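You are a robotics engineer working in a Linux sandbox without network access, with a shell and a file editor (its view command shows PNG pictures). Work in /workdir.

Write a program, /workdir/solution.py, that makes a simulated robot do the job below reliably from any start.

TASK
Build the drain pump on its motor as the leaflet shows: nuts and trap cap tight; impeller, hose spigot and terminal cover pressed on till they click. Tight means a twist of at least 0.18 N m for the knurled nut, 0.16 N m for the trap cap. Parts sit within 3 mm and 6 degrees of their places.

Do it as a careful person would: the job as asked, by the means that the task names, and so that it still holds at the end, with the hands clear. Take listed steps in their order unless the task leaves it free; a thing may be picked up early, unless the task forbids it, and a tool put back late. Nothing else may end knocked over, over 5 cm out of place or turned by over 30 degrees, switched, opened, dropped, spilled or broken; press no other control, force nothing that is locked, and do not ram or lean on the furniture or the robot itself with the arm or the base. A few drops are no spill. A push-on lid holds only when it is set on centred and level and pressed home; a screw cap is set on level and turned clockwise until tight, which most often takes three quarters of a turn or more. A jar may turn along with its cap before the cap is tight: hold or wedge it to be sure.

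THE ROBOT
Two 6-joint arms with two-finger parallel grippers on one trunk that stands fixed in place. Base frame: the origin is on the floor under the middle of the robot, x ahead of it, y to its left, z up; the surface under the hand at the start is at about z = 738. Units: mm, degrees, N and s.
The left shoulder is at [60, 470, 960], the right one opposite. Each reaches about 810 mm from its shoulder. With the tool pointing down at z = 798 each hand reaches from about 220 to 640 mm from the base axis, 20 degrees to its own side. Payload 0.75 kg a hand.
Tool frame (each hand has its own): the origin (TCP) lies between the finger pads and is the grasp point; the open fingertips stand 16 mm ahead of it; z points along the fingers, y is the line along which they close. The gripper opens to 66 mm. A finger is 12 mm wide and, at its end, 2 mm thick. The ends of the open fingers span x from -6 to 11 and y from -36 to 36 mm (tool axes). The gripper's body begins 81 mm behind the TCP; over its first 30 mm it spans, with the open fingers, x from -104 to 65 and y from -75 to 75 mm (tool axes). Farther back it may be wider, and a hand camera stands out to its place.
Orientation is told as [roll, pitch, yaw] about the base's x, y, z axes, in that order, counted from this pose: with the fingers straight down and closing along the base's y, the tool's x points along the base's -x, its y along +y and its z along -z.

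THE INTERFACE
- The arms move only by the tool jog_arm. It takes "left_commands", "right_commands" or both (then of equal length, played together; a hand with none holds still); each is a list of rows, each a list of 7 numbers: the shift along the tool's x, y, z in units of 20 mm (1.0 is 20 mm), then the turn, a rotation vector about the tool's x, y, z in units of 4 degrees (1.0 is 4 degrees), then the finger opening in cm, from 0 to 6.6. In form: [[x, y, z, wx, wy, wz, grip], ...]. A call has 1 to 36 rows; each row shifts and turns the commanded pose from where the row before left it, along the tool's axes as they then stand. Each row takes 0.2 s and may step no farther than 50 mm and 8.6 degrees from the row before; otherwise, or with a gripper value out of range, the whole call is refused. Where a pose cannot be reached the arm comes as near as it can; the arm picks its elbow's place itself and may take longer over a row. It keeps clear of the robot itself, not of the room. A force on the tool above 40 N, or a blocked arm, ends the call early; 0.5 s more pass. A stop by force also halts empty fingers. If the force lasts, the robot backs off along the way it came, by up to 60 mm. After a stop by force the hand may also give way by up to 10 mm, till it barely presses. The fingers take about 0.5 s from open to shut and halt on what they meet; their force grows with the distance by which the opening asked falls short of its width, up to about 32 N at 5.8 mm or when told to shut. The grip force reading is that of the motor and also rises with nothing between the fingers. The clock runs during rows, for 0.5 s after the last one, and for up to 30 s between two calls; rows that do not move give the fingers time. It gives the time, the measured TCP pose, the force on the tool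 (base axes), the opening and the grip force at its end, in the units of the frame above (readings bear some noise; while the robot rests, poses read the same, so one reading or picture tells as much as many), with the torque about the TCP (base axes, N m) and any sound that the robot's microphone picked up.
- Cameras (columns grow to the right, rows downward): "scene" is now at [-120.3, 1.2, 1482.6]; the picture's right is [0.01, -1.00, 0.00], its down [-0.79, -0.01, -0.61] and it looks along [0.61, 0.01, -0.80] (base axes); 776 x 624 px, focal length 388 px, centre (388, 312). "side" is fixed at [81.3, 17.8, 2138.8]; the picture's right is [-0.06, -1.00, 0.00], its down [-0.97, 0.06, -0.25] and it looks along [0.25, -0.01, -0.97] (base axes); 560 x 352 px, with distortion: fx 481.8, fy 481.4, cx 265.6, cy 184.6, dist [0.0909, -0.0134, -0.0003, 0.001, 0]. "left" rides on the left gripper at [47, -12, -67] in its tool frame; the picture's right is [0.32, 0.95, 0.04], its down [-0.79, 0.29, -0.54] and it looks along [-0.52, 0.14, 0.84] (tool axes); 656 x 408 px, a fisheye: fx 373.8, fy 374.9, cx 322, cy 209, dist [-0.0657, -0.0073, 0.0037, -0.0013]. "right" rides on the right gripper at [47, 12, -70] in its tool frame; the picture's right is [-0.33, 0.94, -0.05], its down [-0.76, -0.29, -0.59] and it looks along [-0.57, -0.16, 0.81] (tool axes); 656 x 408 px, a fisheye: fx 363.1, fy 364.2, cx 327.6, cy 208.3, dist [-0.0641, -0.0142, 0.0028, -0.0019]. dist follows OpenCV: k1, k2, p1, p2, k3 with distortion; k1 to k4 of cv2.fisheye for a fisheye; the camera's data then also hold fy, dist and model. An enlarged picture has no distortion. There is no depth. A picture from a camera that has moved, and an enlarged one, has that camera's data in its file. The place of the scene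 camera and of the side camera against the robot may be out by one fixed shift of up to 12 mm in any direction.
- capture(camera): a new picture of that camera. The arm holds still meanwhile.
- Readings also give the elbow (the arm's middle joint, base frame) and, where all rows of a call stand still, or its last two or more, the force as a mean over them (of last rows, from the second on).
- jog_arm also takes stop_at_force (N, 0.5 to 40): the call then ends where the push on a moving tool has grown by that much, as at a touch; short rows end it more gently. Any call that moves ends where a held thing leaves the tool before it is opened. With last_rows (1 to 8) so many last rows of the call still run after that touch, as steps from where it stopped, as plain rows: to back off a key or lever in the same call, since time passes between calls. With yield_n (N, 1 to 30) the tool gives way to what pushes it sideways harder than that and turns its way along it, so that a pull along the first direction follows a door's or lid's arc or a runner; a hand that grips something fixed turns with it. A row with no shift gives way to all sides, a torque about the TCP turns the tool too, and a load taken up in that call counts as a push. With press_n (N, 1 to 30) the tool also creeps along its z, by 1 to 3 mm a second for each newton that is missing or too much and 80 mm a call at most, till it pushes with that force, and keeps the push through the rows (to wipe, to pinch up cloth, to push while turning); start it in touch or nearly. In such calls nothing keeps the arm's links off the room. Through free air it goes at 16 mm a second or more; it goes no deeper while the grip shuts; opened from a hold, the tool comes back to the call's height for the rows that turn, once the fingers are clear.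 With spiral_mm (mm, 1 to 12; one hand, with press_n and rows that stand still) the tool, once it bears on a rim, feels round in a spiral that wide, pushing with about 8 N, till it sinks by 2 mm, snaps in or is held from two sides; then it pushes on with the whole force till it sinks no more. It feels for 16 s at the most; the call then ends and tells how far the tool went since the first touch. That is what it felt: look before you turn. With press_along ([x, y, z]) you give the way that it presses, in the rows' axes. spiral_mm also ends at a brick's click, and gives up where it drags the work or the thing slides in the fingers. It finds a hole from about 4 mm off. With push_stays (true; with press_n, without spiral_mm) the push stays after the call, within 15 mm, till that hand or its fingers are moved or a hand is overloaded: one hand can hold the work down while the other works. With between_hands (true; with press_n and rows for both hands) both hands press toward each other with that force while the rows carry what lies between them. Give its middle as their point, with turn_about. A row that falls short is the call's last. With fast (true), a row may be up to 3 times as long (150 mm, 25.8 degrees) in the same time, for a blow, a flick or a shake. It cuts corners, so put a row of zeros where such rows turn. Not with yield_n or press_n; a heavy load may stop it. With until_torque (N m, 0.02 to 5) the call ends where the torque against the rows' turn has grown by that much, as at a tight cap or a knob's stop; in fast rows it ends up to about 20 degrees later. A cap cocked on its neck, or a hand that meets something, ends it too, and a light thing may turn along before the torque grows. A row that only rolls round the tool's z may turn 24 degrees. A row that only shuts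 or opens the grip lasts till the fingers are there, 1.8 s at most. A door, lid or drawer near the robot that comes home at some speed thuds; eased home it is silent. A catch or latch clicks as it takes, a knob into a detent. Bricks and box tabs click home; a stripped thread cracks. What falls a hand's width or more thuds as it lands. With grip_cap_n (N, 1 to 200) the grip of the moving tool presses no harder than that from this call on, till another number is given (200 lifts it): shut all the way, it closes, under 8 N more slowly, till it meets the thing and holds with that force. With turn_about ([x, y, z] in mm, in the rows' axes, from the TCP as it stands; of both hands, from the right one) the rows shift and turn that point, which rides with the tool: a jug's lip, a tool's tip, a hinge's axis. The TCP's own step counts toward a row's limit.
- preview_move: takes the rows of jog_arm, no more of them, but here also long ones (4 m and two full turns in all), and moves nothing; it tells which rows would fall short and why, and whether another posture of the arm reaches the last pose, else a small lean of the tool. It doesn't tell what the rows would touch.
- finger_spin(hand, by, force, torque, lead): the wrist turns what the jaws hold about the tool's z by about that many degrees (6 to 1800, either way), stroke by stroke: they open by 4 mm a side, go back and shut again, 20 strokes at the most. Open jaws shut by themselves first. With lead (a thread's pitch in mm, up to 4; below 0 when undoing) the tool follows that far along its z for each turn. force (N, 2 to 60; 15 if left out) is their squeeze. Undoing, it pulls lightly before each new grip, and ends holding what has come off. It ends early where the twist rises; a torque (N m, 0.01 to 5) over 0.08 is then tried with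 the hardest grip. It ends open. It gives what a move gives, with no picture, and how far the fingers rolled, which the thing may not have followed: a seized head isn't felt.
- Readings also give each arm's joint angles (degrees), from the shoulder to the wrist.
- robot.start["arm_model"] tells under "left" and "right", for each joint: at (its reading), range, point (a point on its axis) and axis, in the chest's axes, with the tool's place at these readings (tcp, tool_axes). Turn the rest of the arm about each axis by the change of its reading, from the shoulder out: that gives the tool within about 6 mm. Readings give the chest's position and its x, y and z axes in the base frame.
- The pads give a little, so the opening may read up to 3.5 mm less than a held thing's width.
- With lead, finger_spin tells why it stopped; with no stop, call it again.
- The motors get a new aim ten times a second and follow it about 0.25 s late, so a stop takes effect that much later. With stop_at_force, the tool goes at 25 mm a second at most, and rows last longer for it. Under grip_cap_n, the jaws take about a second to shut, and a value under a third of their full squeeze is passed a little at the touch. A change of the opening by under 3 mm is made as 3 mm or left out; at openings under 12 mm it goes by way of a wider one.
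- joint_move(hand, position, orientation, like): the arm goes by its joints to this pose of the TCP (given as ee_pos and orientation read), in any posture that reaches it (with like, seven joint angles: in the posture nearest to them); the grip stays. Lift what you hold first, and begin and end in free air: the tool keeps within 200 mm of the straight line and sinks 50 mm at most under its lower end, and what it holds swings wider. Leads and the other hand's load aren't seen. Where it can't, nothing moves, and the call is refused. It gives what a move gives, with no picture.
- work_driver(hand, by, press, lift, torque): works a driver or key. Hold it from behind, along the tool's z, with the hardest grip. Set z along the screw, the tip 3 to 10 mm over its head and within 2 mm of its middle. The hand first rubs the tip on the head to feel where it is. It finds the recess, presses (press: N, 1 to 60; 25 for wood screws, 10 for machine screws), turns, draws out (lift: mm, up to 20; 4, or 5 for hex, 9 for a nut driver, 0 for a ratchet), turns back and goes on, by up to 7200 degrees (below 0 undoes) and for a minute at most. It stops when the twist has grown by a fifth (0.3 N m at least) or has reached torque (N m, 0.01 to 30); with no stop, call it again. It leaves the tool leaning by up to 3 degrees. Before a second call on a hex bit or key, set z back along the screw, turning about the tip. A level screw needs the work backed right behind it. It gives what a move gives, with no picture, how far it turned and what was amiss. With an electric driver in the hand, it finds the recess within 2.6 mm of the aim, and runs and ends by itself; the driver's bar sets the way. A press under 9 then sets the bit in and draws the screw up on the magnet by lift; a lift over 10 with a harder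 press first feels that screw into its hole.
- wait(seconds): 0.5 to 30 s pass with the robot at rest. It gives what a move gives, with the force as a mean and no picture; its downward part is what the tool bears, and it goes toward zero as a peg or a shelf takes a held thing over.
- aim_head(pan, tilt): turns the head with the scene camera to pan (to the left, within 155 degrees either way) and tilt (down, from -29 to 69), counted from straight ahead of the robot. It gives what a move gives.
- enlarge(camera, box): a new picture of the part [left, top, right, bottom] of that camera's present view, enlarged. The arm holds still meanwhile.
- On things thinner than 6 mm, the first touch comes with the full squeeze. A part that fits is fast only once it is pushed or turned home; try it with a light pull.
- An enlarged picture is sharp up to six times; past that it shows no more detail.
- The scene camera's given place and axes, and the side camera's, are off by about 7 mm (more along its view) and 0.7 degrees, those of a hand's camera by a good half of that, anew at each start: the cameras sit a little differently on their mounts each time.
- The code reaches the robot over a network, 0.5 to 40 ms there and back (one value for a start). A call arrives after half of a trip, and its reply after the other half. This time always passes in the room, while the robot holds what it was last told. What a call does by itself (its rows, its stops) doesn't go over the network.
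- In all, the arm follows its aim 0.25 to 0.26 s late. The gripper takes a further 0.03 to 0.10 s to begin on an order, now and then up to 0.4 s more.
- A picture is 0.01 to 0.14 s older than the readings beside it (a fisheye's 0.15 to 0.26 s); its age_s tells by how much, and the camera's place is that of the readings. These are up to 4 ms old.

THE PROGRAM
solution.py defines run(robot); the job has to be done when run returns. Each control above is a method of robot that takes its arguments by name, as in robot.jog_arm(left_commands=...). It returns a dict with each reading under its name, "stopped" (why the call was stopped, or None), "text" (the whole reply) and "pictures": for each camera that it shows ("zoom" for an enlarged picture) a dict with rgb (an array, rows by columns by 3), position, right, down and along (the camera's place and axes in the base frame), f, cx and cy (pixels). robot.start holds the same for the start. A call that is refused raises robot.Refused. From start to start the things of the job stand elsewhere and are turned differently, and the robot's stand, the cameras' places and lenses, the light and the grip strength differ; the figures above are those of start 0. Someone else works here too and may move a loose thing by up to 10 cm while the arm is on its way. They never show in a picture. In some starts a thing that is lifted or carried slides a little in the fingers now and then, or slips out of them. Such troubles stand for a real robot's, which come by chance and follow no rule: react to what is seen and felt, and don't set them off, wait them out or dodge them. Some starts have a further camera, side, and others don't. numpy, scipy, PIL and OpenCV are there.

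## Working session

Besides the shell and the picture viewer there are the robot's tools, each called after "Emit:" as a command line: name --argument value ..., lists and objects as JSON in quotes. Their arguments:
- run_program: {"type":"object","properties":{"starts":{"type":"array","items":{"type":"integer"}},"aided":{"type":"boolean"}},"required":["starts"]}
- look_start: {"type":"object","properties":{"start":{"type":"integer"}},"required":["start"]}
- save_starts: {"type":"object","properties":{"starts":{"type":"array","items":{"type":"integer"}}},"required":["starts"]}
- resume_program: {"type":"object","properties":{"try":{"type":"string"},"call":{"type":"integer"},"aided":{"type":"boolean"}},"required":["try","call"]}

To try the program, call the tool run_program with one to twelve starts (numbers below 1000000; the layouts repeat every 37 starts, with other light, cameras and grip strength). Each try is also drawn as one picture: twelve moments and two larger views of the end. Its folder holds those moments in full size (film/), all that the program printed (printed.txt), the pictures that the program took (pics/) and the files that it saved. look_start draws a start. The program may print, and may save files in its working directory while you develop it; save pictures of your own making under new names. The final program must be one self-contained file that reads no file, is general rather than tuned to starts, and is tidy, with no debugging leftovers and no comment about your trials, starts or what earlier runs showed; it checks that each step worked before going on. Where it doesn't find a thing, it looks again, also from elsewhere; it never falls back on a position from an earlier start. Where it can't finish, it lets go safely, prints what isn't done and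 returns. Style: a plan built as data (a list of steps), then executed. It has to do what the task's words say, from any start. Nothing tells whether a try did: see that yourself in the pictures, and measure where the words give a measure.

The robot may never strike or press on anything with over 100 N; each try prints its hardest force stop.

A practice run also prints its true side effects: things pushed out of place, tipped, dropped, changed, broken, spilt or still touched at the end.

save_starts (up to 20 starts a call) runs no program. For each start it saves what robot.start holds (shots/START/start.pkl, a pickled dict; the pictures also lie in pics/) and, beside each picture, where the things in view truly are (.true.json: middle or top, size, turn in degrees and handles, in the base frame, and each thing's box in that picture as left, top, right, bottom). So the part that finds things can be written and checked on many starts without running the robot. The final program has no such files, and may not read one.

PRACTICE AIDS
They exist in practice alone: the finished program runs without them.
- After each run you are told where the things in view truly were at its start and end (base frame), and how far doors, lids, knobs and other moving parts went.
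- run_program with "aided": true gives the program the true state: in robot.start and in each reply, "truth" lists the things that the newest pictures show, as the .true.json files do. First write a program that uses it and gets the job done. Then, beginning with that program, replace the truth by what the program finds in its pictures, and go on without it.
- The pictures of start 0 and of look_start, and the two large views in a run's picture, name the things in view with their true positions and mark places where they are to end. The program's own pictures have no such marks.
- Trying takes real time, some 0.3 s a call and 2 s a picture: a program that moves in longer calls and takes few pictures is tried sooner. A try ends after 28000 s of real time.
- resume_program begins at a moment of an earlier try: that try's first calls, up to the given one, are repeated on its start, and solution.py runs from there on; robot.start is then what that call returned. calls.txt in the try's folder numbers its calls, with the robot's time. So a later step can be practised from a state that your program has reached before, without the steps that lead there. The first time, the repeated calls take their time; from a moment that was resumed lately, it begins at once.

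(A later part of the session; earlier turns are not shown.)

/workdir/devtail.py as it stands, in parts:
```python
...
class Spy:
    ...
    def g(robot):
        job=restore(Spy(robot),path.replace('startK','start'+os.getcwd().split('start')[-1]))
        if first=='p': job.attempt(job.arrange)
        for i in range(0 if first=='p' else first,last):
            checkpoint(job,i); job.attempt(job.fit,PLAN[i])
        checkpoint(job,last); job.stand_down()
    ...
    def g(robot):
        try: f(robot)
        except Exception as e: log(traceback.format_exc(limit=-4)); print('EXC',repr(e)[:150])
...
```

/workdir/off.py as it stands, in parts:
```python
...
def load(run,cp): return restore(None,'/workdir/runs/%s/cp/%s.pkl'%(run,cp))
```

```bash
cd /workdir && cat src/b_vision.py src/g_world.py
```

```text
# ---------------------------------------------------------------- solid models

class Model:
    """Turned solids (x, y, outline as (radius, height) pairs, counter-clockwise) and boxes
    (x0, x1, y0, y1, z0, z1, yaw). Blockers are boxes that only hide, lines are bare edges."""

    def __init__(self, lathes=(), boxes=(), blockers=(), lines=()):
        cones = [(x, y, *a, *b) for x, y, outline in lathes for a, b in zip(outline, outline[1:])]
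        cones = np.array(cones, float).reshape(-1, 6)
        flat = np.abs(cones[:, 3] - cones[:, 5]) < 1e-2
        self.discs, self.cones = cones[flat], cones[~flat]
        self.circles = list(dict.fromkeys((x, y, r, z) for x, y, outline in lathes for r, z in outline if r > 0))
        self.boxes = [np.array(box, float) for box in (*boxes, *blockers)]
        self.lines = [(np.array(a, float), np.array(b, float)) for a, b in lines]
        for box in boxes:
            corners = np.array(list(itertools.product(box[0:2], box[2:4], box[4:6]))) @ rot(Z * box[6]).T
            self.lines += [(corners[i], corners[i | bit]) for i in range(8) for bit in (1, 2, 4) if not i & bit]
        cloud = [self.edges(np.array([0, 0, 1e4]), 5.0)[0]]
        for x, y, r0, z0, r1, z1 in self.cones:
            for share in np.linspace(0, 1, int(abs(z1 - z0) / 9) + 2)[1:-1]:
                ring = np.linspace(0, 2 * math.pi, int(r0) + 3, endpoint=False)
                cloud.append([(r0 + share * (r1 - r0)) * toward(a) + (x, y, z0 + share * (z1 - z0)) for a in ring])
        self.cloud = np.vstack(cloud)
        self.height, self.radius = self.cloud[:, 2].max(), np.hypot(*self.cloud[:, :2].T).max()

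    def edges(self, eye, step):
        """Points and directions along all creases and along the outlines seen from the eye."""
        points, tangents = [], []
        for x, y, r, z in self.circles:
            a = np.linspace(0, 2 * math.pi, max(10, int(6.28 * r / step + 0.37)), endpoint=False) + z
            points.append(np.c_[x + r * np.cos(a), y + r * np.sin(a), 0 * a + z])
            tangents.append(np.c_[-np.sin(a), np.cos(a), 0 * a])
        lines = list(self.lines)
        for x, y, r0, z0, r1, z1 in self.cones:
            cosine = (r0 + (r1 - r0) * (eye[2] - z0) / (z1 - z0)) / (math.hypot(eye[0] - x, eye[1] - y) + 1e-9)
            if abs(cosine) < 0.97 and abs(z1 - z0) > 2.5:
                for sign in (-1, 1):
                    out = toward(heading(eye - (x, y, 0)) + sign * math.acos(cosine))
                    lines.append(((r0 + 0.01) * out + (x, y, z0), (r1 + 0.01) * out + (x, y, z1)))
        for a, b in lines:
            count = int(norm(b - a) / step + 0.37)
            points.append(a + np.outer((np.arange(count) + 0.5) / max(count, 1), b - a))
            tangents.append(np.tile(unit(b - a), (count, 1)))
        return np.vstack(points), np.vstack(tangents)

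    def first_hit(self, eye, points):
        """Share of the way from the eye to each point at which the model is first met."""
        d = points - eye
        d[np.abs(d) < 1e-9] = 1e-9
        dx, dy, dz = d[:, :1], d[:, 1:2], d[:, 2:]
        best = np.full(len(d), np.inf)
        if len(self.discs):
            x, y, r0, z0, r1, _ = self.discs.T
            t = (z0 - eye[2]) / dz
            rr = (eye[0] - x + t * dx) ** 2 + (eye[1] - y + t * dy) ** 2
            best = np.where((t > 0) & ((rr - r0 ** 2) * (rr - r1 ** 2) <= 0), t, np.inf).min(1)
        if len(self.cones):
            x, y, r0, z0, r1, z1 = self.cones.T
            k = (r1 - r0) / (z1 - z0)
            ex, ey, er = eye[0] - x, eye[1] - y, r0 + k * (eye[2] - z0)
            a = dx ** 2 + dy ** 2 - (k * dz) ** 2 + 1e-12
            b = ex * dx + ey * dy - er * k * dz
            gap = b * b - a * (ex ** 2 + ey ** 2 - er ** 2)
            root = np.sqrt(np.abs(gap))
            for t in ((-b - root) / a, (-b + root) / a):
                z = eye[2] + t * dz
                best = np.minimum(best, np.where((gap > 0) & (t > 0) & ((z - z0) * (z - z1) <= 0), t, np.inf).min(1))
        for box in self.boxes:
            r = rot(Z * box[6])
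            way = d @ r + 1e-12
            low, high = (box[0:6:2] - eye @ r) / way, (box[1:6:2] - eye @ r) / way
            near, far = np.minimum(low, high).max(1), np.maximum(low, high).min(1)
            best = np.minimum(best, np.where((near < far) & (near > 0), near, np.inf))
        return best

    def hides(self, eye, points):
        return self.first_hit(eye, points) < 1 - 0.25 / np.linalg.norm(points - eye, axis=1)


# ---------------------------------------------------------------- pictures and edge fitting

Fit = namedtuple("Fit", "pose information support count")


class View:
    """An undistorted picture. All poses in here are in the camera's frame."""
    BINS = 8

    def __init__(self, picture):
        self.rgb = picture["rgb"]
        self.f, self.centre = float(picture["f"]), np.array([picture["cx"], picture["cy"]], float) - 0.5
        u, _, vt = np.linalg.svd(np.c_[picture["right"], picture["down"], picture["along"]])
        self.told = pose(picture["position"], u @ vt)
        self.size = np.array(self.rgb.shape[1::-1])
        self.free = np.ones(self.rgb.shape[:2], np.uint8)
        tone = cv2.GaussianBlur(self.rgb.astype(np.float32), (0, 0), 0.8)
        self.tone = np.sqrt((tone + 6) / (np.percentile(tone[::8, ::8], 90) + 30))
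        self._distances = None

    def only_red(self, f):
        """A coarser copy with this focal length, in which all that is not red is plain."""
        size = np.round(self.size * f / self.f).astype(int)
        k, rgb = size[0] / self.size[0], cv2.resize(self.rgb, size, interpolation=cv2.INTER_AREA)
        red = np.clip((np.log(rgb + 8.0) @ (1, -1.3, 0.3) - 0.38) / 0.3, 0, 1)[..., None]
        (cx, cy), (right, down, along, position) = k * (self.centre + 0.5), self.told[:3].T
        copy = View(dict(rgb=red * rgb + (1 - red) * (20, 110, 110), f=k * self.f, cx=cx, cy=cy, right=right, down=down, along=along, position=position))
        copy.free = cv2.resize(self.free, size)
        return copy

    def project(self, points):
        return self.f * points[..., :2] / np.maximum(points[..., 2:], 1.0) + self.centre

    def ray(self, pixels):
        flat = (np.asarray(pixels, float) - self.centre) / self.f
        return np.concatenate([flat, np.ones_like(flat[..., :1])], -1)

    def shows(self, points):
        uv = self.project(points)
        inside = (points[:, 2] > 5) & (uv > 3).all(1) & (uv < self.size - 4).all(1)
        uv = np.clip(uv, 0, self.size - 1).astype(int)
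        return inside & (self.free[uv[:, 1], uv[:, 0]] > 0)

    def tints(self, points):
        u, v = self.project(points[self.shows(points)]).astype(int).T
        return np.log(self.rgb[v, u] + 8.0).T

    def yellow(self, points):
        """The share of these points that appear on yellow."""
        r, g, b = self.tints(points)
        return np.sum((g - b > 0.45) & (r - g < 0.45)) / max(len(r), 1)

    def red(self, points):
        r, g, b = self.tints(points)
        return np.sum(r - 1.3 * g + 0.3 * b > 0.55) / max(len(r), 1)

    def distances(self):
        """For each edge direction, the distance in pixels to the nearest clear edge, at half size."""
        if self._distances is None:
            half = cv2.resize(self.tone, None, fx=0.5, fy=0.5, interpolation=cv2.INTER_AREA)
            gx, gy = cv2.Sobel(half, -1, 1, 0), cv2.Sobel(half, -1, 0, 1)
            best = (gx ** 2 + gy ** 2).argmax(2)[..., None]
            gx, gy = (np.take_along_axis(g, best, 2)[..., 0] for g in (gx, gy))
            edge = cv2.Canny((gx * 1000).astype(np.int16), (gy * 1000).astype(np.int16), 170, 330, L2gradient=True) > 0
            angle = np.arctan2(gy, gx) / math.pi * self.BINS
            self._distances = 2 * np.stack([
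                cv2.distanceTransform(np.uint8(~(edge & (np.abs(wrap(angle - k, self.BINS)) < 0.95))), cv2.DIST_L2, 3)
                for k in range(self.BINS)]).clip(0, 500)
        return self._distances

    def samples(self, model, where, others, spacing):
        """Visible edge points of the model: pixels, normals and the pixels' change with a twist."""
        eye = inv(where)[:3, 3]
        points, tangents = model.edges(eye, spacing * norm(eye) / self.f)
        for test in [lambda p: ~self.shows(apply(where, p)), lambda p: model.hides(eye, p)] + [
                lambda p, m=m, t=inv(t): m.hides(t[:3, 3], apply(t @ where, p)) for m, t in others]:
            keep = ~test(points)
            points, tangents = points[keep], tangents[keep]
        seen = apply(where, points)
        uv = self.project(seen)
        along = unit(self.project(seen + 0.01 * tangents @ where[:3, :3].T) - uv)
        moves = [np.tile(axis, (len(points), 1)) for axis in (X, Y, Z)] + [np.cross(axis, points) for axis in (X, Y, Z)]
        moves = np.stack(moves, 1) @ where[:3, :3].T
        change = (self.project(seen[:, None] + 1e-4 * moves) - uv[:, None]) * 1e4
        return uv, np.c_[-along[:, 1], along[:, 0]], change

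    def edges_across(self, uv, normals, reach, count=4):
        """The strongest edges along each normal: their offsets and weights."""
        steps = np.arange(-reach - 2, reach + 3, dtype=np.float32)
        along = np.c_[normals[:, 1], -normals[:, 0]]
        strips = [cv2.remap(self.tone, ((uv + k * along)[:, None] + steps[None, :, None] * normals[:, None]).astype(np.float32),
                            None, cv2.INTER_LINEAR, borderMode=cv2.BORDER_REPLICATE) for k in (-2.5, -1, 1, 2.5)]
        mean = sum(strips) / 4
        slope = np.linalg.norm(mean[:, 2:] - mean[:, :-2], axis=2)
        slant = np.linalg.norm(strips[2] - strips[1], axis=2)[:, 2:-2]
        left, mid, right = slope[:, :-2], slope[:, 1:-1], slope[:, 2:]
        strength = np.where((mid > left) & (mid >= right) & (slant < 0.5 * mid + 0.01) & (mid > 0.03), mid, 0)
        offsets = steps[2:-2] + np.clip(0.5 * (left - right) / (left - 2 * mid + right - 1e-9), -0.5, 0.5)
        top = np.argsort(-strength, 1)[:, :count]
        strength = np.take_along_axis(strength, top, 1)
        return np.take_along_axis(offsets, top, 1), strength ** 2 / (strength ** 2 + 0.12 ** 2)

    def search(self, model, where, spread, others=(), tries=2500):
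        """Likely poses round `where`; the columns of spread are twists of one standard deviation."""
        uv, normals, change = self.samples(model, where, others, 7)
        if len(uv) < 12:
            return where
        random = np.random.default_rng(0)
        some = random.permutation(len(uv))[:220]
        uv, normals = uv[some], normals[some]
        change = np.einsum("nkc,kj->jnc", change[some], spread).reshape(spread.shape[1], -1)
        bins = np.round(np.arctan2(normals[:, 1], normals[:, 0]) / math.pi * self.BINS).astype(int) % self.BINS
        maps = self.distances()
        axes, gains, _ = np.linalg.svd(change / math.sqrt(len(uv)), full_matrices=False)
        crowd = random.normal(size=(tries, len(gains))) * 1.2
        crowd[0] = 0
        width = max(gains[0] * 0.3, 3.0)
        while True:
            at = ((uv.ravel() + crowd @ change) * 0.5 + 0.25).astype(np.int32)
            gap = maps[bins, at[:, 1::2].clip(0, maps.shape[1] - 1), at[:, 0::2].clip(0, maps.shape[2] - 1)]
            score = (1 / (1 + (gap / np.float32(width)) ** 2)).mean(1) - 0.002 * (crowd ** 2).sum(1)
            best = crowd[np.argsort(-score)[:30]]
            if width < 2.5:
                return where @ twist(spread @ best[0])
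            jitter = random.normal(size=(30, 25, len(gains))) * np.minimum(0.45 * width / (gains + 1e-9), 0.6)
            jitter[:, 0] = 0
            crowd = (best[:, None] + jitter @ axes.T).reshape(-1, len(gains))
            width *= 0.72

    def refine(self, model, where, spread, others=(), start=None, widths=(4.0, 2.0, 1.1)):
        """Least-squares fit of the model's edges to the picture's, with `where` and spread as the prior."""
        state = np.zeros(spread.shape[1])
        if start is not None:
            state = np.linalg.lstsq(spread, untwist(inv(where) @ start), rcond=None)[0]
        for width in widths:
            uv, normals, change = self.samples(model, where @ twist(spread @ state), others, 3 + 1.5 * width)
            if len(uv) < 12:
                return Fit(where, np.zeros((6, 6)), 0.0, 0)
            offsets, strength = self.edges_across(uv, normals, int(3 * width + 1))
            full = np.einsum("nkc,nc->nk", change, normals)
            slope, step = full @ spread, np.zeros(len(state))
            trust = min(1.0, 60 / len(uv)) / (0.6 * width) ** 2
            for _ in range(6):
                miss = offsets - (slope @ step)[:, None]
                near = strength * np.exp(-0.5 * (miss / width) ** 2)
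                weights = near / (near.sum(1, keepdims=True) + 0.25)
                weight = trust * weights.sum(1)
                step += np.linalg.solve(slope.T @ (slope * weight[:, None]) + np.eye(len(state)),
                                        trust * slope.T @ (weights * miss).sum(1) - state - step)
            state += step
        support = float(((np.abs(miss) < 1.6) * np.sqrt(strength)).max(1).mean())
        return Fit(where @ twist(spread @ state), full.T @ (full * weight[:, None]), support, len(uv))

    def find(self, model, where, spread, others=()):
        """The better of the fits that begin at the expected pose and at the searched one."""
        starts = [None, self.search(model, where, spread, others)]
        return max((self.refine(model, where, spread, others, start) for start in starts), key=lambda fit: fit.support)


def spread_about(frame, shifts, turns):
    """Twists of a model that is uncertain by shifts (mm) along and turns (degrees) about the axes
    of `frame`, a pose in the model's own frame."""
    axes, origin = frame[:3, :3].T, frame[:3, 3]
    columns = [np.r_[axis * size, 0, 0, 0] for axis, size in zip(axes, np.broadcast_to(shifts, 3)) if size]
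    columns += [np.r_[np.cross(origin, axis), axis] * size * DEG for axis, size in zip(axes, np.broadcast_to(turns, 3)) if size]
    return np.array(columns).T


# ---------------------------------------------------------------- the things on the bench

# Points on the robot's own stand: its front edge, and the turret under each shoulder.
STAND = np.array([(181, y, z) for y in range(-600, 601, 10) for z in (775, 790, 805, 820, 835)]
                 + [(60, y, z) + 88 * toward(angle * DEG) for y in (-470, 470) for z in (850, 880, 910) for angle in range(-90, 91, 9)])


class Thing:
    """A part that rides on the table, on a hand or on the motor. `step` is the one that fitted it,
    `origin` holds the poses of tool and part when it was last taken from the table."""
    step = origin = None

    def __init__(self, kind, bench):
        self.kind, self.bench, self.parent, self.anchor = kind, bench, None, None

    @property
    def keys(self):
        return [self] + self.parent.keys

    @property
    def shapes(self):
        """The models that it may look like: in the fingers, the seal gives more or less."""
        return [self.kind.model] + [squeezed_seal(dent) for dent in (1, 1.7, 2.4) if self.kind.model is SEAL and isinstance(self.parent, Arm)]

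    @property
    def loose(self):
        return self.parent is self.bench and self is not self.bench.motor

    def put(self, parent, where, shifts, turns):
        """Notes a new pose, unsure by so many mm and degrees in the parent's axes."""
        self.parent, self.anchor = parent, inv(parent.pose()) @ where
        self.bench.belief.reset(self, 0, np.zeros(6))
        self.loosen(shifts, turns)

    def loosen(self, shifts, turns):
        self.bench.belief.loosen(self, np.r_[np.broadcast_to(shifts, 3), np.broadcast_to(turns, 3) * DEG])

    def pose(self):
        step = self.bench.belief[self]
        return self.parent.pose() @ pose(self.anchor[:3, 3] + step[:3], rot(step[3:]) @ self.anchor[:3, :3])

    def middle(self):
        return apply(self.pose(), Z * self.kind.model.height * self.bench.scale / 2)

    def cloud(self, where=None):
        return apply(self.pose() if where is None else where, self.kind.model.cloud * self.bench.scale)


class Bench:
    """The table and all that is known to stand on it."""
    keys = ["bench"]

    def __init__(self, belief):
        self.motor = Thing(KINDS["motor"], self)
        self.belief, self.things, self.fallen = belief, [self.motor], []
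        self.clutter, self.ground = np.zeros((0, 3)), np.zeros((0, 2))
        belief.reset("bench", [1.0, 738.0], [0.05, 7.0])

    @property
    def scale(self):
        return self.belief["bench"][0]

    @property
    def top(self):
        return self.belief["bench"][1]

    @property
    def doubt(self):
        """How unsure the size of a thing in a picture is, as a share."""
        return self.belief.deviation("bench")[0] + 0.01

    def pose(self):
        return pose(Z * self.top)

    def missing(self, kind):
        return (len(STUDS) if kind.model is NUT else 1) - sum(thing.kind is kind for thing in self.things)

    def nominal(self, where):
        return pose(where[:3, 3] / self.scale, where[:3, :3])

    def rest(self, thing, where, shift, turn):
        thing.put(self, where, (shift, shift, 0.15), (0.1, 0.1, turn))

    def obstacles(self, *but):
        """Points on everything that a hand has to keep clear of. A block on its edge tips at a touch, so it counts as larger."""
        things = [thing for thing in self.things if thing not in but]
        margin = [thing.cloud()[::2] + 6 * way for thing in things if thing.kind.model is BLOCK and tilt(thing.pose()) > 45 for way in (X, Y, -X, -Y, 2 * Z)]
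        return np.vstack([STAND, self.clutter, *margin] + [thing.cloud() for thing in things])

    def sighted(self, eye, thing):
        """A function that gives the thing's pose before this eye, and the keys of all that it depends on."""
        return lambda: self.nominal(inv(eye.camera()) @ thing.pose()), list(dict.fromkeys(eye.keys + thing.keys + self.keys))

    def match(self, eye, view, thing, search=True):
        """Fits a thing's model to a picture, near where it is thought to be."""
        (predict, keys), camera, model = self.sighted(eye, thing), inv(eye.camera()), thing.kind.model
        sight = unit(apply(camera, thing.middle()))
        others = [(other.kind.model, self.nominal(camera @ other.pose())) for other in self.things if other is not thing
                  and norm(np.cross(sight, apply(camera, other.middle()))) < model.radius + other.kind.model.radius + 35]
        self.shown = others, predict()  # dev
        if model is GASKET: dump(view, thing, predict(), 1.3 * self.belief.spread(predict, keys), others, search)  # dev
        if model is GASKET and view.f > 4 * norm(predict()[:3, 3]):
            # The ring is never quite round, so it is matched at a third of a millimetre to the pixel.
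            view = view.only_red(3 * norm(predict()[:3, 3]))
        spread, fits = 1.3 * self.belief.spread(predict, keys), []
        for shape in thing.shapes:
            rough = (view.find if search else view.refine)(shape, predict(), spread, others)
            fits.append(view.refine(shape, rough.pose, spread_about(pose(Z * model.height / 2), 2.0, 1.5), others, widths=(2.0, 1.1)))
        DEV.shape = thing.shapes[np.argmax([fit.support for fit in fits])]  # dev
        if len(fits) > 1: log("  shapes", np.array([fit.support for fit in fits]))  # dev
        return max(fits, key=lambda fit: fit.support)

    def see(self, eye, view, thing, least=0.33, search=True):
        """Learns from a picture of a thing; False if it is not there."""
        fit, model = self.match(eye, view, thing, search), thing.kind.model
        # The bare terminal block has much the same edges as its cover, but is white.
        bare = model is COVER and thing.parent is self.motor and view.yellow(apply(fit.pose, model.cloud)) < 0.2
        seen = fit.support > least and fit.count > 25 and not bare and self.belief.update(
            *self.sighted(eye, thing), fit, max(model.radius, model.height / 3), 0.8 if model in RUBBER else 0.16)
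        show(view, thing, fit, self.shown[0], seen, self.shown[1])  # dev
        if model is COVER: log("  yellow", view.yellow(apply(fit.pose, model.cloud)))  # dev
        return seen

    def see_among(self, eye, view, thing, guesses):
        """Sees a thing near whichever of these poses suits the picture best."""
        def support(where):
            thing.put(thing.parent, where, 3, 6)
            log("  among", tilt(where), self.match(eye, view, thing).support)  # dev
            return self.match(eye, view, thing).support

        thing.put(thing.parent, max(guesses, key=support), 3, 6)
        return self.see(eye, view, thing)
```

```bash
cd /workdir && ls runs/094_start100/gd | tr '\n' ' ' | cut -c1-1500; python - <<'E'
import pickle,cv2,numpy as np
ims=[]
for n in ('0302','0306','0410','0414'):
    d=pickle.load(open(f'runs/094_start100/gd/{n}.pkl','rb')) if False else None
E
cat off.py; grep -n "def dump" -A12 devtail.py
```

```text
0061.pkl 0150.pkl 0168.pkl 0175.pkl 0187.pkl 0197.pkl 0205.pkl 0214.pkl 0222.pkl 0231.pkl 0239.pkl 0249.pkl 0257.pkl 0267.pkl 0276.pkl 0286.pkl 0290.pkl 0293.pkl 0302.pkl 0306.pkl 0410.pkl 0414.pkl 0518.pkl 0522.pkl 0626.pkl 0630.pkl 0734.pkl 0738.pkl 0842.pkl 0846.pkl 0950.pkl 0954.pkl 
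import sys,glob,os
sys.path.insert(0,'/workdir')
exec(''.join(open(f).read() for f in sorted(glob.glob('/workdir/src/*.py')))); exec(open('/workdir/devtail.py').read())
def log(*a): print(*a)
def load(run,cp): return restore(None,'/workdir/runs/%s/cp/%s.pkl'%(run,cp))
76:def dump(view,thing,where,spread,others,search):
77-    if getattr(view,'dumped',0) or view.size[0]>1500: return
78-    view.dumped=1; os.makedirs('gd',exist_ok=True)
79-    names={id(k.model):n for n,k in KINDS.items()}
80-    pickle.dump(dict(png=cv2.imencode('.png',view.rgb)[1],f=view.f,centre=view.centre,told=view.told,free=cv2.imencode('.png',view.free)[1],where=where,spread=spread,others=[(names[id(m)],t) for m,t in others],parent=type(thing.parent).__name__),open('gd/%04d.pkl'%DEV.n,'wb'))
```

```bash
cd /workdir && cat st.sh; grep -n "CHECKPOINT 3" -A140 runs/094_start100/log.txt | grep -v "among\|shapes" | cut -c1-170 | head -120
```

```text
#!/bin/bash
# st.sh run step [lines] [exclude]
awk -v a="CHECKPOINT $2 " -v b="CHECKPOINT $(( $2 + 1 )) " '$0~a{f=1} $0~b{f=0} f' runs/$1/log.txt | grep -v -E "${4:-see .* ok|  at |settle|hop }" | tr -s ' ' | sed 's/^\([0-9]*\) [0-9]* /\1 /; s/ range.*//; s/\(\.[0-9]\)[0-9]\([] ]\)/\1\2/g' | cut -c1-130 | head -${3:-40}
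123:146 218 CHECKPOINT 3 call 146
124-146 218 hop gasket ring [234.77 444.82 746.46] [390.   444.   742.05] [0. 0. 1.] (-40, 0, Grip(height=7, width=4, ahead=3, dent=1.8, cant=0, aside=27, out=0))
125-146 218 take gasket ring left -40 345 (7, 4, 3, 1.8, 0, 27, 0)
126-150 225   see 30 gasket ring ok 0.92 389 [-1.2 -0.4  0.9 -0.1  1.1  0.1] range -0.51 Bench 148
127-151 227   settle 1 [ 0.56 -0.08 -1.37] [ 0.1  -0.18  0.03 -0.06  0.07  0.04]
128-152 228   at [ 0.35  0.26 -1.21]
129-161 244   settle 8 [1.69 0.81 1.03] [-0.01  0.7   0.69 -0.66 -0.65 -0.01]
130-163 246   down [ 0.82  0.28 -1.21]
131-164 247   width 2.2 3.81 1.2
132-168 252   see 31 gasket ring ok 0.7 313 [ -1.3   1.3   3.3 -24.   10.   -0.2] range -2.72 Arm 114
133-168 252   held [  0.09 -24.7   16.41] [ 25.73  22.51 -45.98]
134-168 252   hangs [ 2.26  1.05 -0.34]
135-172 258   taken 0 0.42
136-175 260   see 32 gasket ring ok 0.76 309 [ 0.5 -0.1  1.5  0.9 -3.8 -0.8] range -1.38 Arm 113
137-175 260   held [  0.   -24.51  15.89] [ 28.27  22.15 -44.64]
138-178 265   settle 3 [-0.19 -0.19 -0.83] [ 0.13  0.01 -0.02 -0.17  0.22 -0.05]
139-183 272 take gasket ring left 0 330 (7, 4, 3, 1.8, 0, 27, 0)
140-187 277   see 33 gasket ring ok 0.8 475 [-9.7 -0.6  0.7 -1.1 -0.1  0.3] range -2.11 Bench 146
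141-188 279   settle 1 [-0.1   0.26 -0.78] [ 0.02 -0.05  0.02 -0.03  0.07 -0.12]
142-189 280   at [ 0.78 -0.05 -0.26]
143-190 282   settle 1 [-0.17 -0.02  0.05] [ 0.04 -0.07  0.07 -0.08 -0.03  0.1 ]
144-192 284   down [ 0.14 -0.01 -0.05]
145-193 290   width 2.6 3.81 0.9
146-197 295   see 34 gasket ring ok 0.66 338 [  0.1   2.2 -11.7  10.9  -9.5   0.1] range 9.35 Arm 112
147-197 295   held [  4.65 -23.57  25.18] [  9.27 -10.36 -55.58]
148-197 295   hangs [1.19 2.88 8.08]
149-201 302 take gasket ring left 0 15 (7, 4, 3, 1.8, 0, 27, 0)
150-205 307   see 35 gasket ring ok 0.75 412 [11.4 -1.2  1.2  1.2  0.6 -0.1] range 2.52 Bench 146
151-206 309   settle 1 [ 0.12 -0.64 -1.12] [ 0.02 -0.17  0.05  0.05  0.01  0.  ]
152-207 311   at [-0.15 -0.1  -0.09]
153-207 311   settle 0 [ 0.21 -0.05  0.09] [ 0.02 -0.17  0.05  0.05  0.01  0.  ]
154-209 313   down [-0.08  0.    0.19]
155-210 314   width 2.2 3.81 1.4
156-214 318   see 36 gasket ring ok 0.54 341 [ -1.7   7.7 -18.6 -20.  -18.1   0.7] range 14.07 Arm 112
157-214 318   held [  6.26 -18.75  29.81] [ 17.14  18.91 -51.3 ]
158-214 318   hangs [ 3.63  7.32 12.99]
159-218 326 take gasket ring left 0 285 (7, 4, 3, 1.8, 0, 27, 0)
160-222 332   see 37 gasket ring ok 0.77 454 [-14.7   1.8   2.4   3.4  -1.3  -0.1] range -1.64 Bench 144
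161-223 334   settle 1 [ 0.03  0.06 -0.73] [ 0.02 -0.11  0.03 -0.03  0.03  0.07]
162-224 335   at [-0.01 -0.51 -0.1 ]
163-224 335   settle 0 [-0.48 -0.13  0.1 ] [ 0.02 -0.11  0.03 -0.03  0.03  0.07]
164-226 337   down [ 0.08 -0.72  0.7 ]
165-227 339   width 2.6 3.81 1.4
166-231 344   see 38 gasket ring ok 0.71 298 [ 6.6  6.  -7.7 13.  -4.8  0. ] range 8.83 Arm 111
167-231 344   held [ -1.95 -20.36  20.32] [  4.85 -12.35 -55.74]
168-231 344   hangs [-4.75  5.47  4.31]
169-235 351 take gasket ring left 0 60 (7, 4, 3, 1.8, 0, 27, 0)
170-239 358   see 39 gasket ring ok 0.73 453 [ 5.3 -4.9  1.5 -0.8  1.8  0.1] range -0.86 Bench 145
171-240 360   settle 1 [ 0.46  0.15 -0.62] [ 0.03 -0.1   0.04 -0.2   0.02  0.3 ]
172-241 362   at [ 0.68  0.06 -0.05]
173-242 363   settle 1 [ 0.45 -0.41 -0.27] [ 0.06 -0.14  0.11 -0.21 -0.04  0.24]
174-244 365   down [ 0.07 -0.48  0.68]
175-245 367   width 2.2 3.81 0.1
176-249 371   see 40 gasket ring ok 0.42 319 [  1.1   7.7 -17.1 -21.6 -19.4   0.1] range 13.9 Arm 111
177-249 371   held [  4.18 -18.84  27.77] [ 18.02  20.2  -50.49]
178-249 371   hangs [ 1.14  6.72 11.54]
179-253 378 take gasket ring left 0 240 (7, 4, 3, 1.8, 0, 27, 0)
180-257 387   see 41 gasket ring ok 0.84 494 [ 5.2  4.8  0.2 -2.   0.6  0.1] range -1.91 Bench 145
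181-258 389   settle 1 [ 0.26  0.18 -0.82] [ 0.03 -0.1   0.06 -0.13  0.01  0.12]
182-259 390   at [-0.19 -0.74  0.07]
183-260 392   settle 1 [-0.58  0.26  0.21] [ 0.04  0.03 -0.16 -0.18  0.14  0.21]
184-262 394   down [-0.37 -2.01  0.56]
185-263 395   width 2.6 3.81 2.3
186-267 400   see 42 gasket ring ok 0.73 303 [  2.5  -1.4   5.4 -11.1  -0.5   0. ] range -3.02 Arm 111
187-267 400   held [  0.63 -26.98  11.78] [  0.49  10.63 -56.3 ]
188-267 400   hangs [-2.55 -3.34 -4.68]
189-271 407 take gasket ring left 0 120 (7, 4, 3, 1.8, 0, 27, 0)
190-276 418   see 43 gasket ring ok 0.86 469 [  8.7 -12.4   1.1   0.8  -0.8  -0.1] range -4.05 Bench 146
191-277 420   settle 1 [-0.29  0.2  -0.76] [-0.   -0.03 -0.06 -0.05  0.05  0.04]
192-278 421   at [-0.53  0.58  0.3 ]
193-279 423   settle 1 [ 0.05 -0.28 -0.02] [ 0.02 -0.04 -0.04 -0.06  0.03 -0.  ]
194-281 425   down [0.09 0.22 0.32]
195-282 426   width 2.6 3.81 1.1
196-286 431   see 44 gasket ring ok 0.73 330 [ 0.9  3.6 -6.6 14.3 -0.  -0. ] range 5.59 Arm 112
197-286 431   held [  2.67 -22.41  21.55] [  0.   -14.11 -55.53]
198-286 431   hangs [-0.16  2.18  4.74]
199-290 441   see 45 gasket ring NO 0.56 431 [  2.   -0.   -0.9 -10.4 -11.    0.9] range 1.11 Arm 116
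200-290 441   see 45 gasket ring ok 0.57 427 [  2.   -0.1  -1.  -10.7 -11.    1.2] range 1.18 Arm 116
201-290 441   held [  1.06 -22.23  21.85] [ 10.88  -5.7  -55.96]
202-290 441   hangs [-1.77  2.36  5.04]
203-290 441   see 45 motor ok 0.69 958 [-0.1  0.  -0.1 -0.1 -0.  -0. ] range 0.05 Bench 219
204-291 443   settle 1 [ 0.14  0.4  -1.01] [ 0.02 -0.03 -0.05 -0.08  0.06  0.09]
205-293 444   see 46 gasket ring ok 0.55 431 [ 0.2 -0.  -0.9 -2.4 -0.7 -1.5] range 0.74 Arm 117
206-293 444   held [  0.95 -22.22  22.16] [ 11.21  -4.5  -56.01]
207-293 444   see 46 motor ok 0.71 942 [-0.2  0.3 -0.2  0.  -0.   0. ] range 0.13 Bench 216
208-295 448   settle 1 [-0.35  0.18 -0.36] [ 0.03 -0.05 -0.02 -0.11  0.    0.31]
209-296 450   lowered [0.13 0.78 6.59] -0.16
210-302 458   see 47 motor ok 0.69 1260 [ 0.2 -0.2 -0.   0.  -0.  -0. ] range 0.01 Bench 210
217-302 458   see 47 impeller ok 0.73 250 [ 0.   0.1 -0.3 -0.  -0.1 15.8] range 0.18 Thing 145
218-302 458   see 47 gasket ring NO 0.1 515 [ 2.4  0.3 -1.   0.3  2.1  0. ] range 1.16 Thing 160
241-302 458   see 47 gasket ring NO 0.33 360 [  3.  -13.6  17.1   6.8  -4.9  -0.1] range -5.13 Thing 128
242-302 458   seated False [-0.   -0.03 35.  ] 0.05
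243-306 467   see 48 motor ok 0.69 1069 [ 0.3 -0.4  0.  -0.  -0.1 -0.1] range -0.12 Bench 255
250-306 467   see 48 impeller ok 0.76 224 [ -0.    0.3  -0.6  -0.2   0.  -14.2] range 0.37 Thing 194
251-306 467   see 48 gasket ring NO 0.03 554 [-0.7 -8.4  0.2  6.7 -1.7  0. ] range -1.29 Thing 179
```

```bash
cd /workdir && python - <<'E'
import pickle,cv2,numpy as np
ims=[]
for n in ('0302','0306','0410','0414'):
    d=pickle.load(open(f'runs/094_start100/gd/{n}.pkl','rb'))
    im=cv2.imdecode(d['png'],1)[...,::-1]
    ims.append(cv2.resize(im,(400,400)))
cv2.imwrite('tmp/g.png',np.hstack(ims))
E
```

```text
(no output)
```

View /workdir/tmp/g.png

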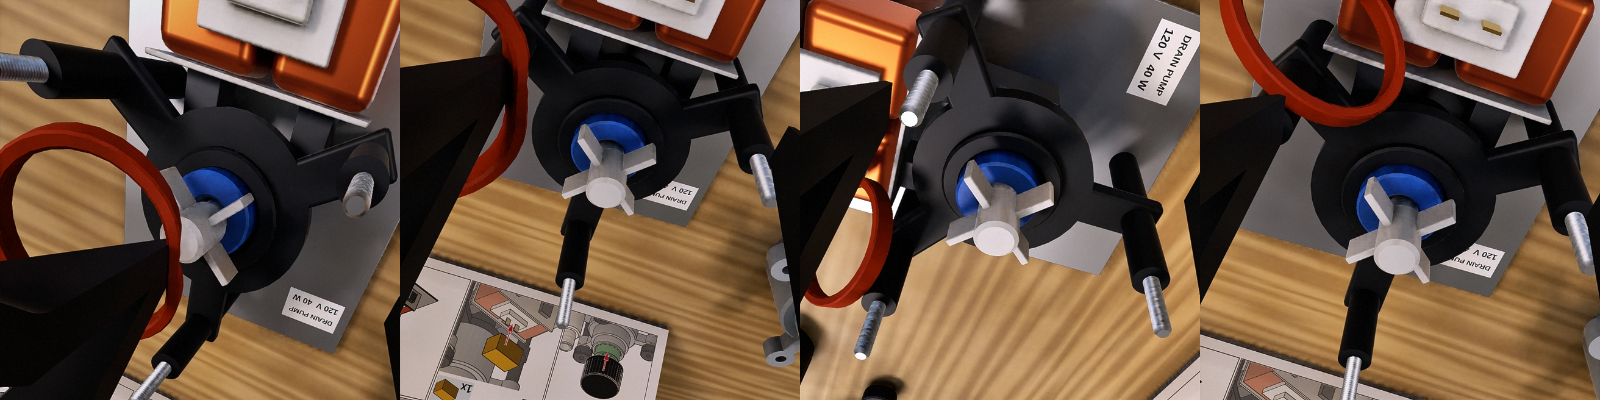

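```bash
cd /workdir && cat src/g_xfind.py
```

```text
# ---------------------------------------------------------------- finding things

class Head:
    """The scene camera."""
    keys = ["head"]

    def __init__(self, robot, belief):
        self.robot, self.belief, self.told = robot, belief, None
        belief.reset("head", 0, np.r_[8, 8, 11, [0.7 * DEG] * 3])

    def camera(self):
        return self.told @ twist(self.belief["head"])

    def look(self):
        """One picture of the whole table, put together from enlarged ones."""
        self.robot.aim_head(pan=0, tilt=53)
        self.robot.wait(seconds=0.5)
        picture = self.robot.capture(camera="scene")["pictures"]["scene"]
        whole = View(picture)
        self.told, (width, height) = whole.told, whole.size // 3 + 3
        bottom = int(min(whole.project(apply(inv(whole.told), (170, 0, 738)))[1], whole.size[1]))
        boxes = [[int(left), int(top), int(left + width), int(top + height)] for left in np.linspace(0, whole.size[0] - width, 3)
                 for top in (max(bottom - 1.5 * height, 0), bottom - height)]
        return stitched(picture, boxes[0][1], bottom, [self.robot.enlarge(camera="scene", box=box)["pictures"]["zoom"] for box in boxes])


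def stitched(picture, top, bottom, tiles):
    """Those rows of the picture at three times its size, with the tiles laid over it."""
    result = dict(picture, f=3 * picture["f"], cx=3 * picture["cx"], cy=3 * (picture["cy"] - top),
                  rgb=cv2.resize(picture["rgb"][top:bottom], None, fx=3, fy=3))
    for tile in tiles:
        k = result["f"] / tile["f"]
        move = [[k, 0, result["cx"] - 0.5 - k * (tile["cx"] - 0.5)], [0, k, result["cy"] - 0.5 - k * (tile["cy"] - 0.5)]]
        cv2.warpAffine(tile["rgb"], np.array(move), result["rgb"].shape[1::-1], result["rgb"], borderMode=cv2.BORDER_TRANSPARENT)
    return View(result)


class Chart:
    """A picture's colours laid out on the table's plane, a cell to a millimetre."""
    CORNER, SIZE, FARTHEST = np.array([150, -780]), (780, 1560), 860

    def __init__(self, bench, view, camera):
        self.bench, self.view, self.camera, self.eye = bench, view, camera, camera[:3, 3]
        cells = np.dstack([*np.indices(self.SIZE, np.float32) + self.CORNER[:, None, None], np.full(self.SIZE, bench.top)]).astype(np.float32)
        seen = cv2.transform(cells, inv(camera)[:3])
        pixels = view.project(seen).astype(np.float32)
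        clear = (cv2.remap(view.free, pixels, None, cv2.INTER_NEAREST) > 0) & (seen[..., 2] < 2.2 * (self.eye[2] - bench.top))
        clear &= cells[..., 0] + (self.eye[0] - cells[..., 0]) * (835 - bench.top) / (self.eye[2] - bench.top) > 178
        r, g, b = np.log(cv2.GaussianBlur(cv2.remap(view.rgb, pixels, None, cv2.INTER_LINEAR).astype(np.float32), (0, 0), 0.8) + 8).transpose(2, 0, 1)
        redness, warmth, light = r - g, (r + g) / 2 - b, np.maximum(r, g)
        middle = clear & (warmth > 0.15) & (np.abs(cells[..., 0] - 470) < 230) & (np.abs(cells[..., 1]) < 600)
        middle[0, 0] = True
        red, warm = np.median(redness[middle]), np.median(warmth[middle])
        plain = (middle & (np.abs(redness - red) < 0.12) & (np.abs(warmth - warm) < 0.2)).astype(np.float32)
        self.light = light - (cv2.blur(light * plain, (201, 201)) + 0.01 * np.median(light[middle])) / (cv2.blur(plain, (201, 201)) + 0.01)
        self.colours = np.select(
            [~clear, (b - r > 0.5) & (b - g > 0.22), (redness < -0.27) & (g - b > 0.12), redness > max(0.5, red + 0.27),
             (self.light < -0.75) & (warmth < 0.75 * warm) | (self.light < -1.3), warmth < 0.55 * warm, (warmth > warm + 0.45) & (self.light > -0.6)],
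            [UNSEEN, BLUE, GREEN, RED, BLACK, PALE, YELLOW], WOOD).astype(np.uint8)
        self.wood, self.beyond = self.colours == WOOD, ~clear
        wide = cv2.morphologyEx(np.uint8(self.colours == BLACK), cv2.MORPH_OPEN, np.ones((1, 161)))
        self.colours[wide > 0] = UNSEEN
        _, patches = cv2.connectedComponents(cv2.morphologyEx(np.uint8(self.wood), cv2.MORPH_OPEN, np.ones((41, 41))))
        boards = np.uint8(np.isin(patches, np.unique(patches[middle])) & (patches > 0))
        self.table = cv2.fillConvexPoly(boards, cv2.convexHull(cv2.findNonZero(boards)), 1) if boards.any() else boards

    def cell(self, points):
        """The cells in front of which these points appear."""
        rays = points - self.eye
        return np.round(self.eye[:2] + rays[..., :2] * (self.bench.top - self.eye[2]) / rays[..., 2:] - self.CORNER).astype(np.int32)

    def cover(self, thing):
        outline = cv2.convexHull(self.cell(thing.cloud())[:, ::-1].copy())
        hidden = cv2.dilate(cv2.fillConvexPoly(0 * self.colours, outline, 1), np.ones((5, 5)))
        if thing is self.bench.motor and self.bench.fallen:
            # What has fallen may lie on the base plate, so that counts as a part of the table.
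            cells = np.argwhere(hidden)
            eye, points = (apply(inv(thing.pose()), p) / self.bench.scale for p in (self.eye, np.c_[cells + self.CORNER, np.full(len(cells), self.bench.top)]))
            heights = eye[2] + np.hstack([MOTOR.first_hit(eye, some) for some in np.array_split(points, 12)]) * (points[:, 2] - eye[2])
            plate, hidden[tuple(cells.T)] = hidden > 0, heights > 6.2
            hidden = cv2.dilate(hidden, np.ones((7, 7)))
            self.wood |= plate & (hidden == 0) & (self.colours == PALE)
            self.colours[self.wood] = WOOD
        self.colours[(hidden > 0) & ~self.wood] = UNSEEN

    def behind(self, points):
        """The colours with which these points appear."""
        return self.colours[tuple(np.clip(self.cell(points), 0, np.subtract(self.SIZE, 1)).T)]

    def shows(self, points):
        """The share of these points that are in open view."""
        return np.mean(self.behind(points) != UNSEEN)

    def taken(self, points):
        """Whether something that is not known to be there lies on the table under these points."""
        for thing in self.bench.things:
            self.cover(thing)
        outline = cv2.convexHull(np.int32(points[:, 1::-1] - self.CORNER[::-1]))
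        strange = cv2.morphologyEx(np.uint8(~self.wood & (self.colours != UNSEEN)), cv2.MORPH_OPEN, np.ones((11, 11))) & self.table
        log("  taken", cv2.countNonZero(strange & cv2.dilate(cv2.fillConvexPoly(0 * strange, outline, 1), np.ones((15, 15)))), self.shows(points))  # dev
        return cv2.countNonZero(strange & cv2.dilate(cv2.fillConvexPoly(0 * strange, outline, 1), np.ones((15, 15)))) > 300

    def blobs(self, kind, count):
        """The cells that look most like the middle of such a thing, with wood all round it."""
        size = min(int(1.3 * kind.model.radius + 0.35 * kind.model.height), 130)
        if kind.paint == [WOOD]:
            slope = np.hypot(cv2.Sobel(self.light, -1, 1, 0), cv2.Sobel(self.light, -1, 0, 1))
            inner = np.clip(slope - np.percentile(slope[self.wood], 97), 0, 0.3) * 10 * cv2.erode(np.uint8(self.wood), np.ones((15, 15)))
            # The block has a black sole, and the table's own corners look much like it.
            inner += 0.5 * (self.colours != UNSEEN) * cv2.morphologyEx(np.uint8(~self.wood), cv2.MORPH_TOPHAT, np.ones((75, 75)))
            inner *= cv2.erode(self.table | self.beyond, np.ones((21, 201)))
        else:
            inner = np.isin(self.colours, colours_of(kind))
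            widest = min(int(1.5 * size) + 20 | 1, 115)
            if kind.model is MOTOR:
                inner, widest = np.where(self.colours == PALE, 0.3, inner), 261
            inner = inner * cv2.morphologyEx(np.uint8(~self.wood), cv2.MORPH_TOPHAT, np.ones((widest, widest)))
        inner = inner * self.table
        inner[self.FARTHEST - self.CORNER[0]:] = 0
        mass = cv2.blur(cv2.blur(np.float32(inner), (size, size)), (size, size))
        cells = list(np.argwhere((mass > 0.04) & (mass >= cv2.dilate(mass, np.ones((size // 2 | 1,) * 2)))))
        patches = [cv2.dilate(np.uint8(inner > 0), np.ones((5, 5)))]
        if kind.model is HOUSING:
            # Its lugs may reach to other things in the picture.
            patches.append(cv2.morphologyEx(np.isin(self.colours, (PALE, BLACK)) * self.table, cv2.MORPH_OPEN, np.ones((27, 27))))
        for _, _, boxes, middles in map(cv2.connectedComponentsWithStats, patches):
            cells += list(middles[(boxes[:, 2:4].max(1) > 0.6 * size) & (boxes[:, 2:4].max(1) < 2.6 * size), ::-1].astype(int))
        merit, found = mass * cv2.blur(np.float32(self.wood | (self.colours == UNSEEN)), (2 * size + 50,) * 2) ** 2, []
        for cell in sorted(cells, key=lambda cell: -merit[tuple(cell)]):
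            if merit[tuple(cell)] > 0.012 and all(norm(cell - other) > size / 3 for other in found):
                found.append(cell)
        return found[:count]

    def placed(self, kind, cell, axes):
        """The pose with these axes in which the thing rests on the table and appears at that cell."""
        middle = axes[:, 2] * kind.model.height * self.bench.scale / 2
        height = middle[2] - (kind.model.cloud @ axes[2]).min(initial=0) * self.bench.scale
        ray = np.r_[cell + self.CORNER, self.bench.top] - self.eye
        return pose(self.eye + ray * (1 + height / ray[2]) - middle, axes)

    def match(self, kind, cell, axes, riders):
        """Slides the thing's painted outline round a cell. Gives the best likeness and the pose there."""
        size = math.hypot(kind.model.radius, kind.model.height / 2)
        step = int(size / 42) + 1
        half, play = int((1.25 * size + 9) / step), int((12 + 0.35 * size) / step)
        grid = (np.indices((2 * half + 1,) * 2).reshape(2, -1).T - half) * step + cell + self.CORNER
        where = self.placed(kind, cell, axes)
        nearest, paint = np.full(len(grid), np.inf), np.full(len(grid), WOOD)
        for part, offset in [(kind, np.eye(4))] + riders:
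            eye, points = (apply(inv(where @ offset), p) / self.bench.scale for p in (self.eye, np.c_[grid, 0 * paint + self.bench.top]))
            share = part.model.first_hit(eye, points)
            hit = np.flatnonzero(share < nearest)
            nearest[hit], paint[hit] = share[hit], part.paint[0]
            for colour, normal, beyond in part.paint[1:]:
                paint[hit[(eye + share[hit, None] * (points[hit] - eye)) @ normal > beyond]] = colour
        paint = paint.reshape(2 * half + 1, -1)
        rim = np.abs(cv2.distanceTransform(np.uint8(paint == WOOD), cv2.DIST_L2, 3) - 3.5) < 2.1
        rows, columns = (np.clip(at + step * np.arange(-half - play, half + play + 1), 0, most - 1) for at, most in zip(cell, self.SIZE))
        patch = self.colours[np.ix_(rows, columns)]
        layers = [(np.select([patch == WOOD, patch == UNSEEN], [0, -0.1], -0.8), rim / rim.sum())]
        layers += [(np.select([patch == WOOD, patch == UNSEEN, patch == colour], [0, 0.55, 1], 0.45), (paint == colour) / (paint != WOOD).sum())
                   for colour in np.unique(paint)[1:]]
        _, best, _, at = cv2.minMaxLoc(sum(cv2.matchTemplate(np.float32(seen), np.float32(shape), cv2.TM_CCORR) for seen, shape in layers))
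        return best, self.placed(kind, cell + step * (np.array(at[::-1]) - play), axes)

    def sighting(self, kind, cell, riders=()):
        """The likeness and the pose of such a thing near that cell, by its colours and then by its edges."""
        guesses = []
        for rank, (tip, spin) in enumerate([UP] if kind.model is HOUSING and kind not in self.bench.fallen else kind.postures):
            turns = [lying(yaw, tip, spin) for yaw in range(0, 360 if tip % 180 else kind.period or 1, 15)]
            if kind.paint == [WOOD]:
                guesses += [(0.6, self.placed(kind, cell, axes), rank, 11) for axes in turns]
            else:
                guesses += [(*guess, rank, 2.5) for guess in sorted((self.match(kind, cell, axes, list(riders)) for axes in turns), key=lambda guess: -guess[0])[:3]]
        least, results = max(0.5, max(guess[0] for guess in guesses) - 0.12), [(-math.inf, 0.0, None)]
        for likeness, where, rank, shift in guesses:
            if likeness > least:
                rock = 4 * (kind.model is HOUSING and rank > 0)
                spread = spread_about(pose(Z * kind.model.height / 2, where[:3, :3].T), (shift, shift, 0), (rock, rock, 6))
                start = self.bench.nominal(inv(self.camera) @ where)
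                fit = self.view.find(kind.model, start, np.c_[spread, np.r_[inv(start)[:3, 3] * self.bench.doubt, 0, 0, 0]])
                found = self.camera @ fit.pose
                where = self.placed(kind, self.cell(apply(found, Z * kind.model.height / 2)), found[:3, :3])
                merit = likeness + (fit.support - 0.3) * (fit.count / 150) ** 0.4 - (0.02 if kind in self.bench.fallen else 0.15) * bool(rank)
                results.append((merit, likeness + fit.support - 0.03 * rock, where))
        return max(results, key=lambda result: result[0])[1:]

    def by_edges(self, kind, places):
        """(support, pose) wherever such a thing shows near these places by its edges, and is not of another colour."""
        found, middle = [], Z * kind.model.height / 2
        for (tip, spin), place in itertools.product(kind.postures[:2], places):
            for yaw in range(0, 360 if tip % 180 else kind.period or 1, 30):
                axes = lying(yaw, tip, spin)
                start = self.bench.nominal(inv(self.camera) @ self.placed(kind, self.cell(np.r_[place, self.bench.top] + middle), axes))
                fit = self.view.find(kind.model, start, spread_about(pose(middle, axes.T), (8, 8, 0), (0, 0, 10)))
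                where = self.camera @ pose(fit.pose[:3, 3] * self.bench.scale, fit.pose[:3, :3])
                colours = self.behind(apply(where, kind.model.cloud * self.bench.scale))
                if fit.count > 70 and np.isin(colours, colours_of(kind)).sum() > 0.6 * np.sum(colours != UNSEEN) and apply(where, middle)[0] > 183:
                    found.append((fit.support - 0.12 * ((tip, spin) != kind.postures[0]), where))
        return found

    def clutter(self):
        """Points on the fronts of the large things that stand on the table and are no part of the job."""
        wood = cv2.morphologyEx(np.uint8(self.wood), cv2.MORPH_OPEN, np.ones((25, 25)))
        table = cv2.erode(self.table, np.ones((81, 81)), borderValue=0)
        bulk = cv2.morphologyEx(np.uint8(~self.wood & (self.colours != UNSEEN)), cv2.MORPH_CLOSE, np.ones((9, 9)))
        bulk = cv2.morphologyEx(bulk, cv2.MORPH_OPEN, np.ones((25, 25))) & (cv2.blur(np.float32(self.colours == BLACK), (61, 61)) < 0.35)
        points = [np.zeros((0, 3))]
        for cell in np.argwhere((bulk & table)[::12, ::12]) * 12:
            foot = cell + self.CORNER
            way, far = unit(foot - self.eye[:2]), norm(foot - self.eye[:2])
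            ray = tuple(np.clip(cell + np.outer(np.arange(-30, 620, 10), way), 0, np.subtract(self.SIZE, 1)).astype(int).T)
            if foot[0] > 480 and abs(foot[1]) < 660 and not bulk[ray][:3].all():
                length = 10 * np.argmax(np.r_[(wood & table)[ray][3:], 1])
                points.append([(*foot, z) for z in self.bench.top + np.arange(0, (self.eye[2] - self.bench.top) * length / (far + length) + 9, 18)])
        return np.vstack(points)

    def ground(self):
        """A grid of places that lie well inside the table's edges."""
        cells = np.argwhere(cv2.erode(self.table, np.ones((61, 61)), borderValue=0)[::12, ::12]) * 12.0
        # The floor in front of the table may have its colour, but is darker.
        light, columns = cv2.blur(self.light, (9, 9)), np.arange(230, 1330, 8)
        steps = (np.clip(light[12:] - light[:-12], 0, 0.35) - 0.15) * (self.colours[12:] == WOOD)
        for slope in np.linspace(-0.2, 0.2, 81):
            rows = np.clip(np.arange(20, 260, 2)[:, None] + slope * (columns - 780), 0, None).astype(int)
            for row in 26 + 2 * np.flatnonzero(steps[rows, columns].sum(1) > 7):
                cells = cells[cells[:, 0] > row + slope * (cells[:, 1] - 780) + 36]
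        return cells + self.CORNER


def take_stock(bench, eye, view, ruled_out=()):
    """Checks the known things against a picture, forgets those that are gone and looks for all that are missing."""
    chart, motor = Chart(bench, view, eye.camera()), bench.motor
    if motor.parent:
        motor.loosen((2, 2, 0), (0, 0, 1))
    if not motor.parent or chart.shows(motor.cloud()) > 0.75 and not bench.see(eye, view, motor, 0.4):
        riders = [(thing.kind, inv(motor.pose()) @ thing.pose()) for thing in bench.things if thing.parent is motor]
        score, where = max([(0, None)] + [chart.sighting(motor.kind, cell, riders) for cell in chart.blobs(motor.kind, 4)], key=lambda found: found[0])
        for rock in (0, 1.5) if score > 1.1 else ():
            bench.rest(motor, where, 30, 5)
            motor.loosen((0, 0, rock), (rock, rock, 0))
            if bench.see(eye, view, motor):
                break
        else:
            raise Trouble("the motor is not in sight")
        chart = Chart(bench, view, eye.camera())
    for thing in sorted(bench.things, key=lambda thing: (thing.loose, -thing.kind.model.radius)):
        if thing.loose and chart.shows(thing.cloud()) > 0.75 and not bench.see(eye, view, thing, 0.4):
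            bench.things.remove(thing)
        else:
            chart.cover(thing)
    for least in (1.4, 1.12):
        sightings = [(*chart.sighting(kind, cell), kind) for kind in KINDS.values() if bench.missing(kind)
                     for cell in chart.blobs(kind, (2 if least > 1.3 else 7) + 2 * bench.missing(kind))]
        for score, where, kind in sorted(sightings, key=lambda found: -found[0]):
            if score > least and bench.missing(kind) and chart.shows(apply(where, kind.model.cloud)) > (0.3 if score > 1.45 else 0.7) \
                    and not any(other is kind and norm(place - where[:3, 3]) < 30 for other, place in ruled_out):
                thing = Thing(kind, bench)
                bench.things.append(thing)
                bench.rest(thing, where, 25, 6)
                if kind in bench.fallen and cKDTree(motor.cloud()).query(thing.cloud())[0].min() < 25:
                    thing.loosen((0, 0, 4), (5, 5, 0))
                bench.see(eye, view, thing, search=False)
                chart.cover(thing)
                log("found", kind.name, score, thing.middle(), tilt(where))  # dev
    return chart
```

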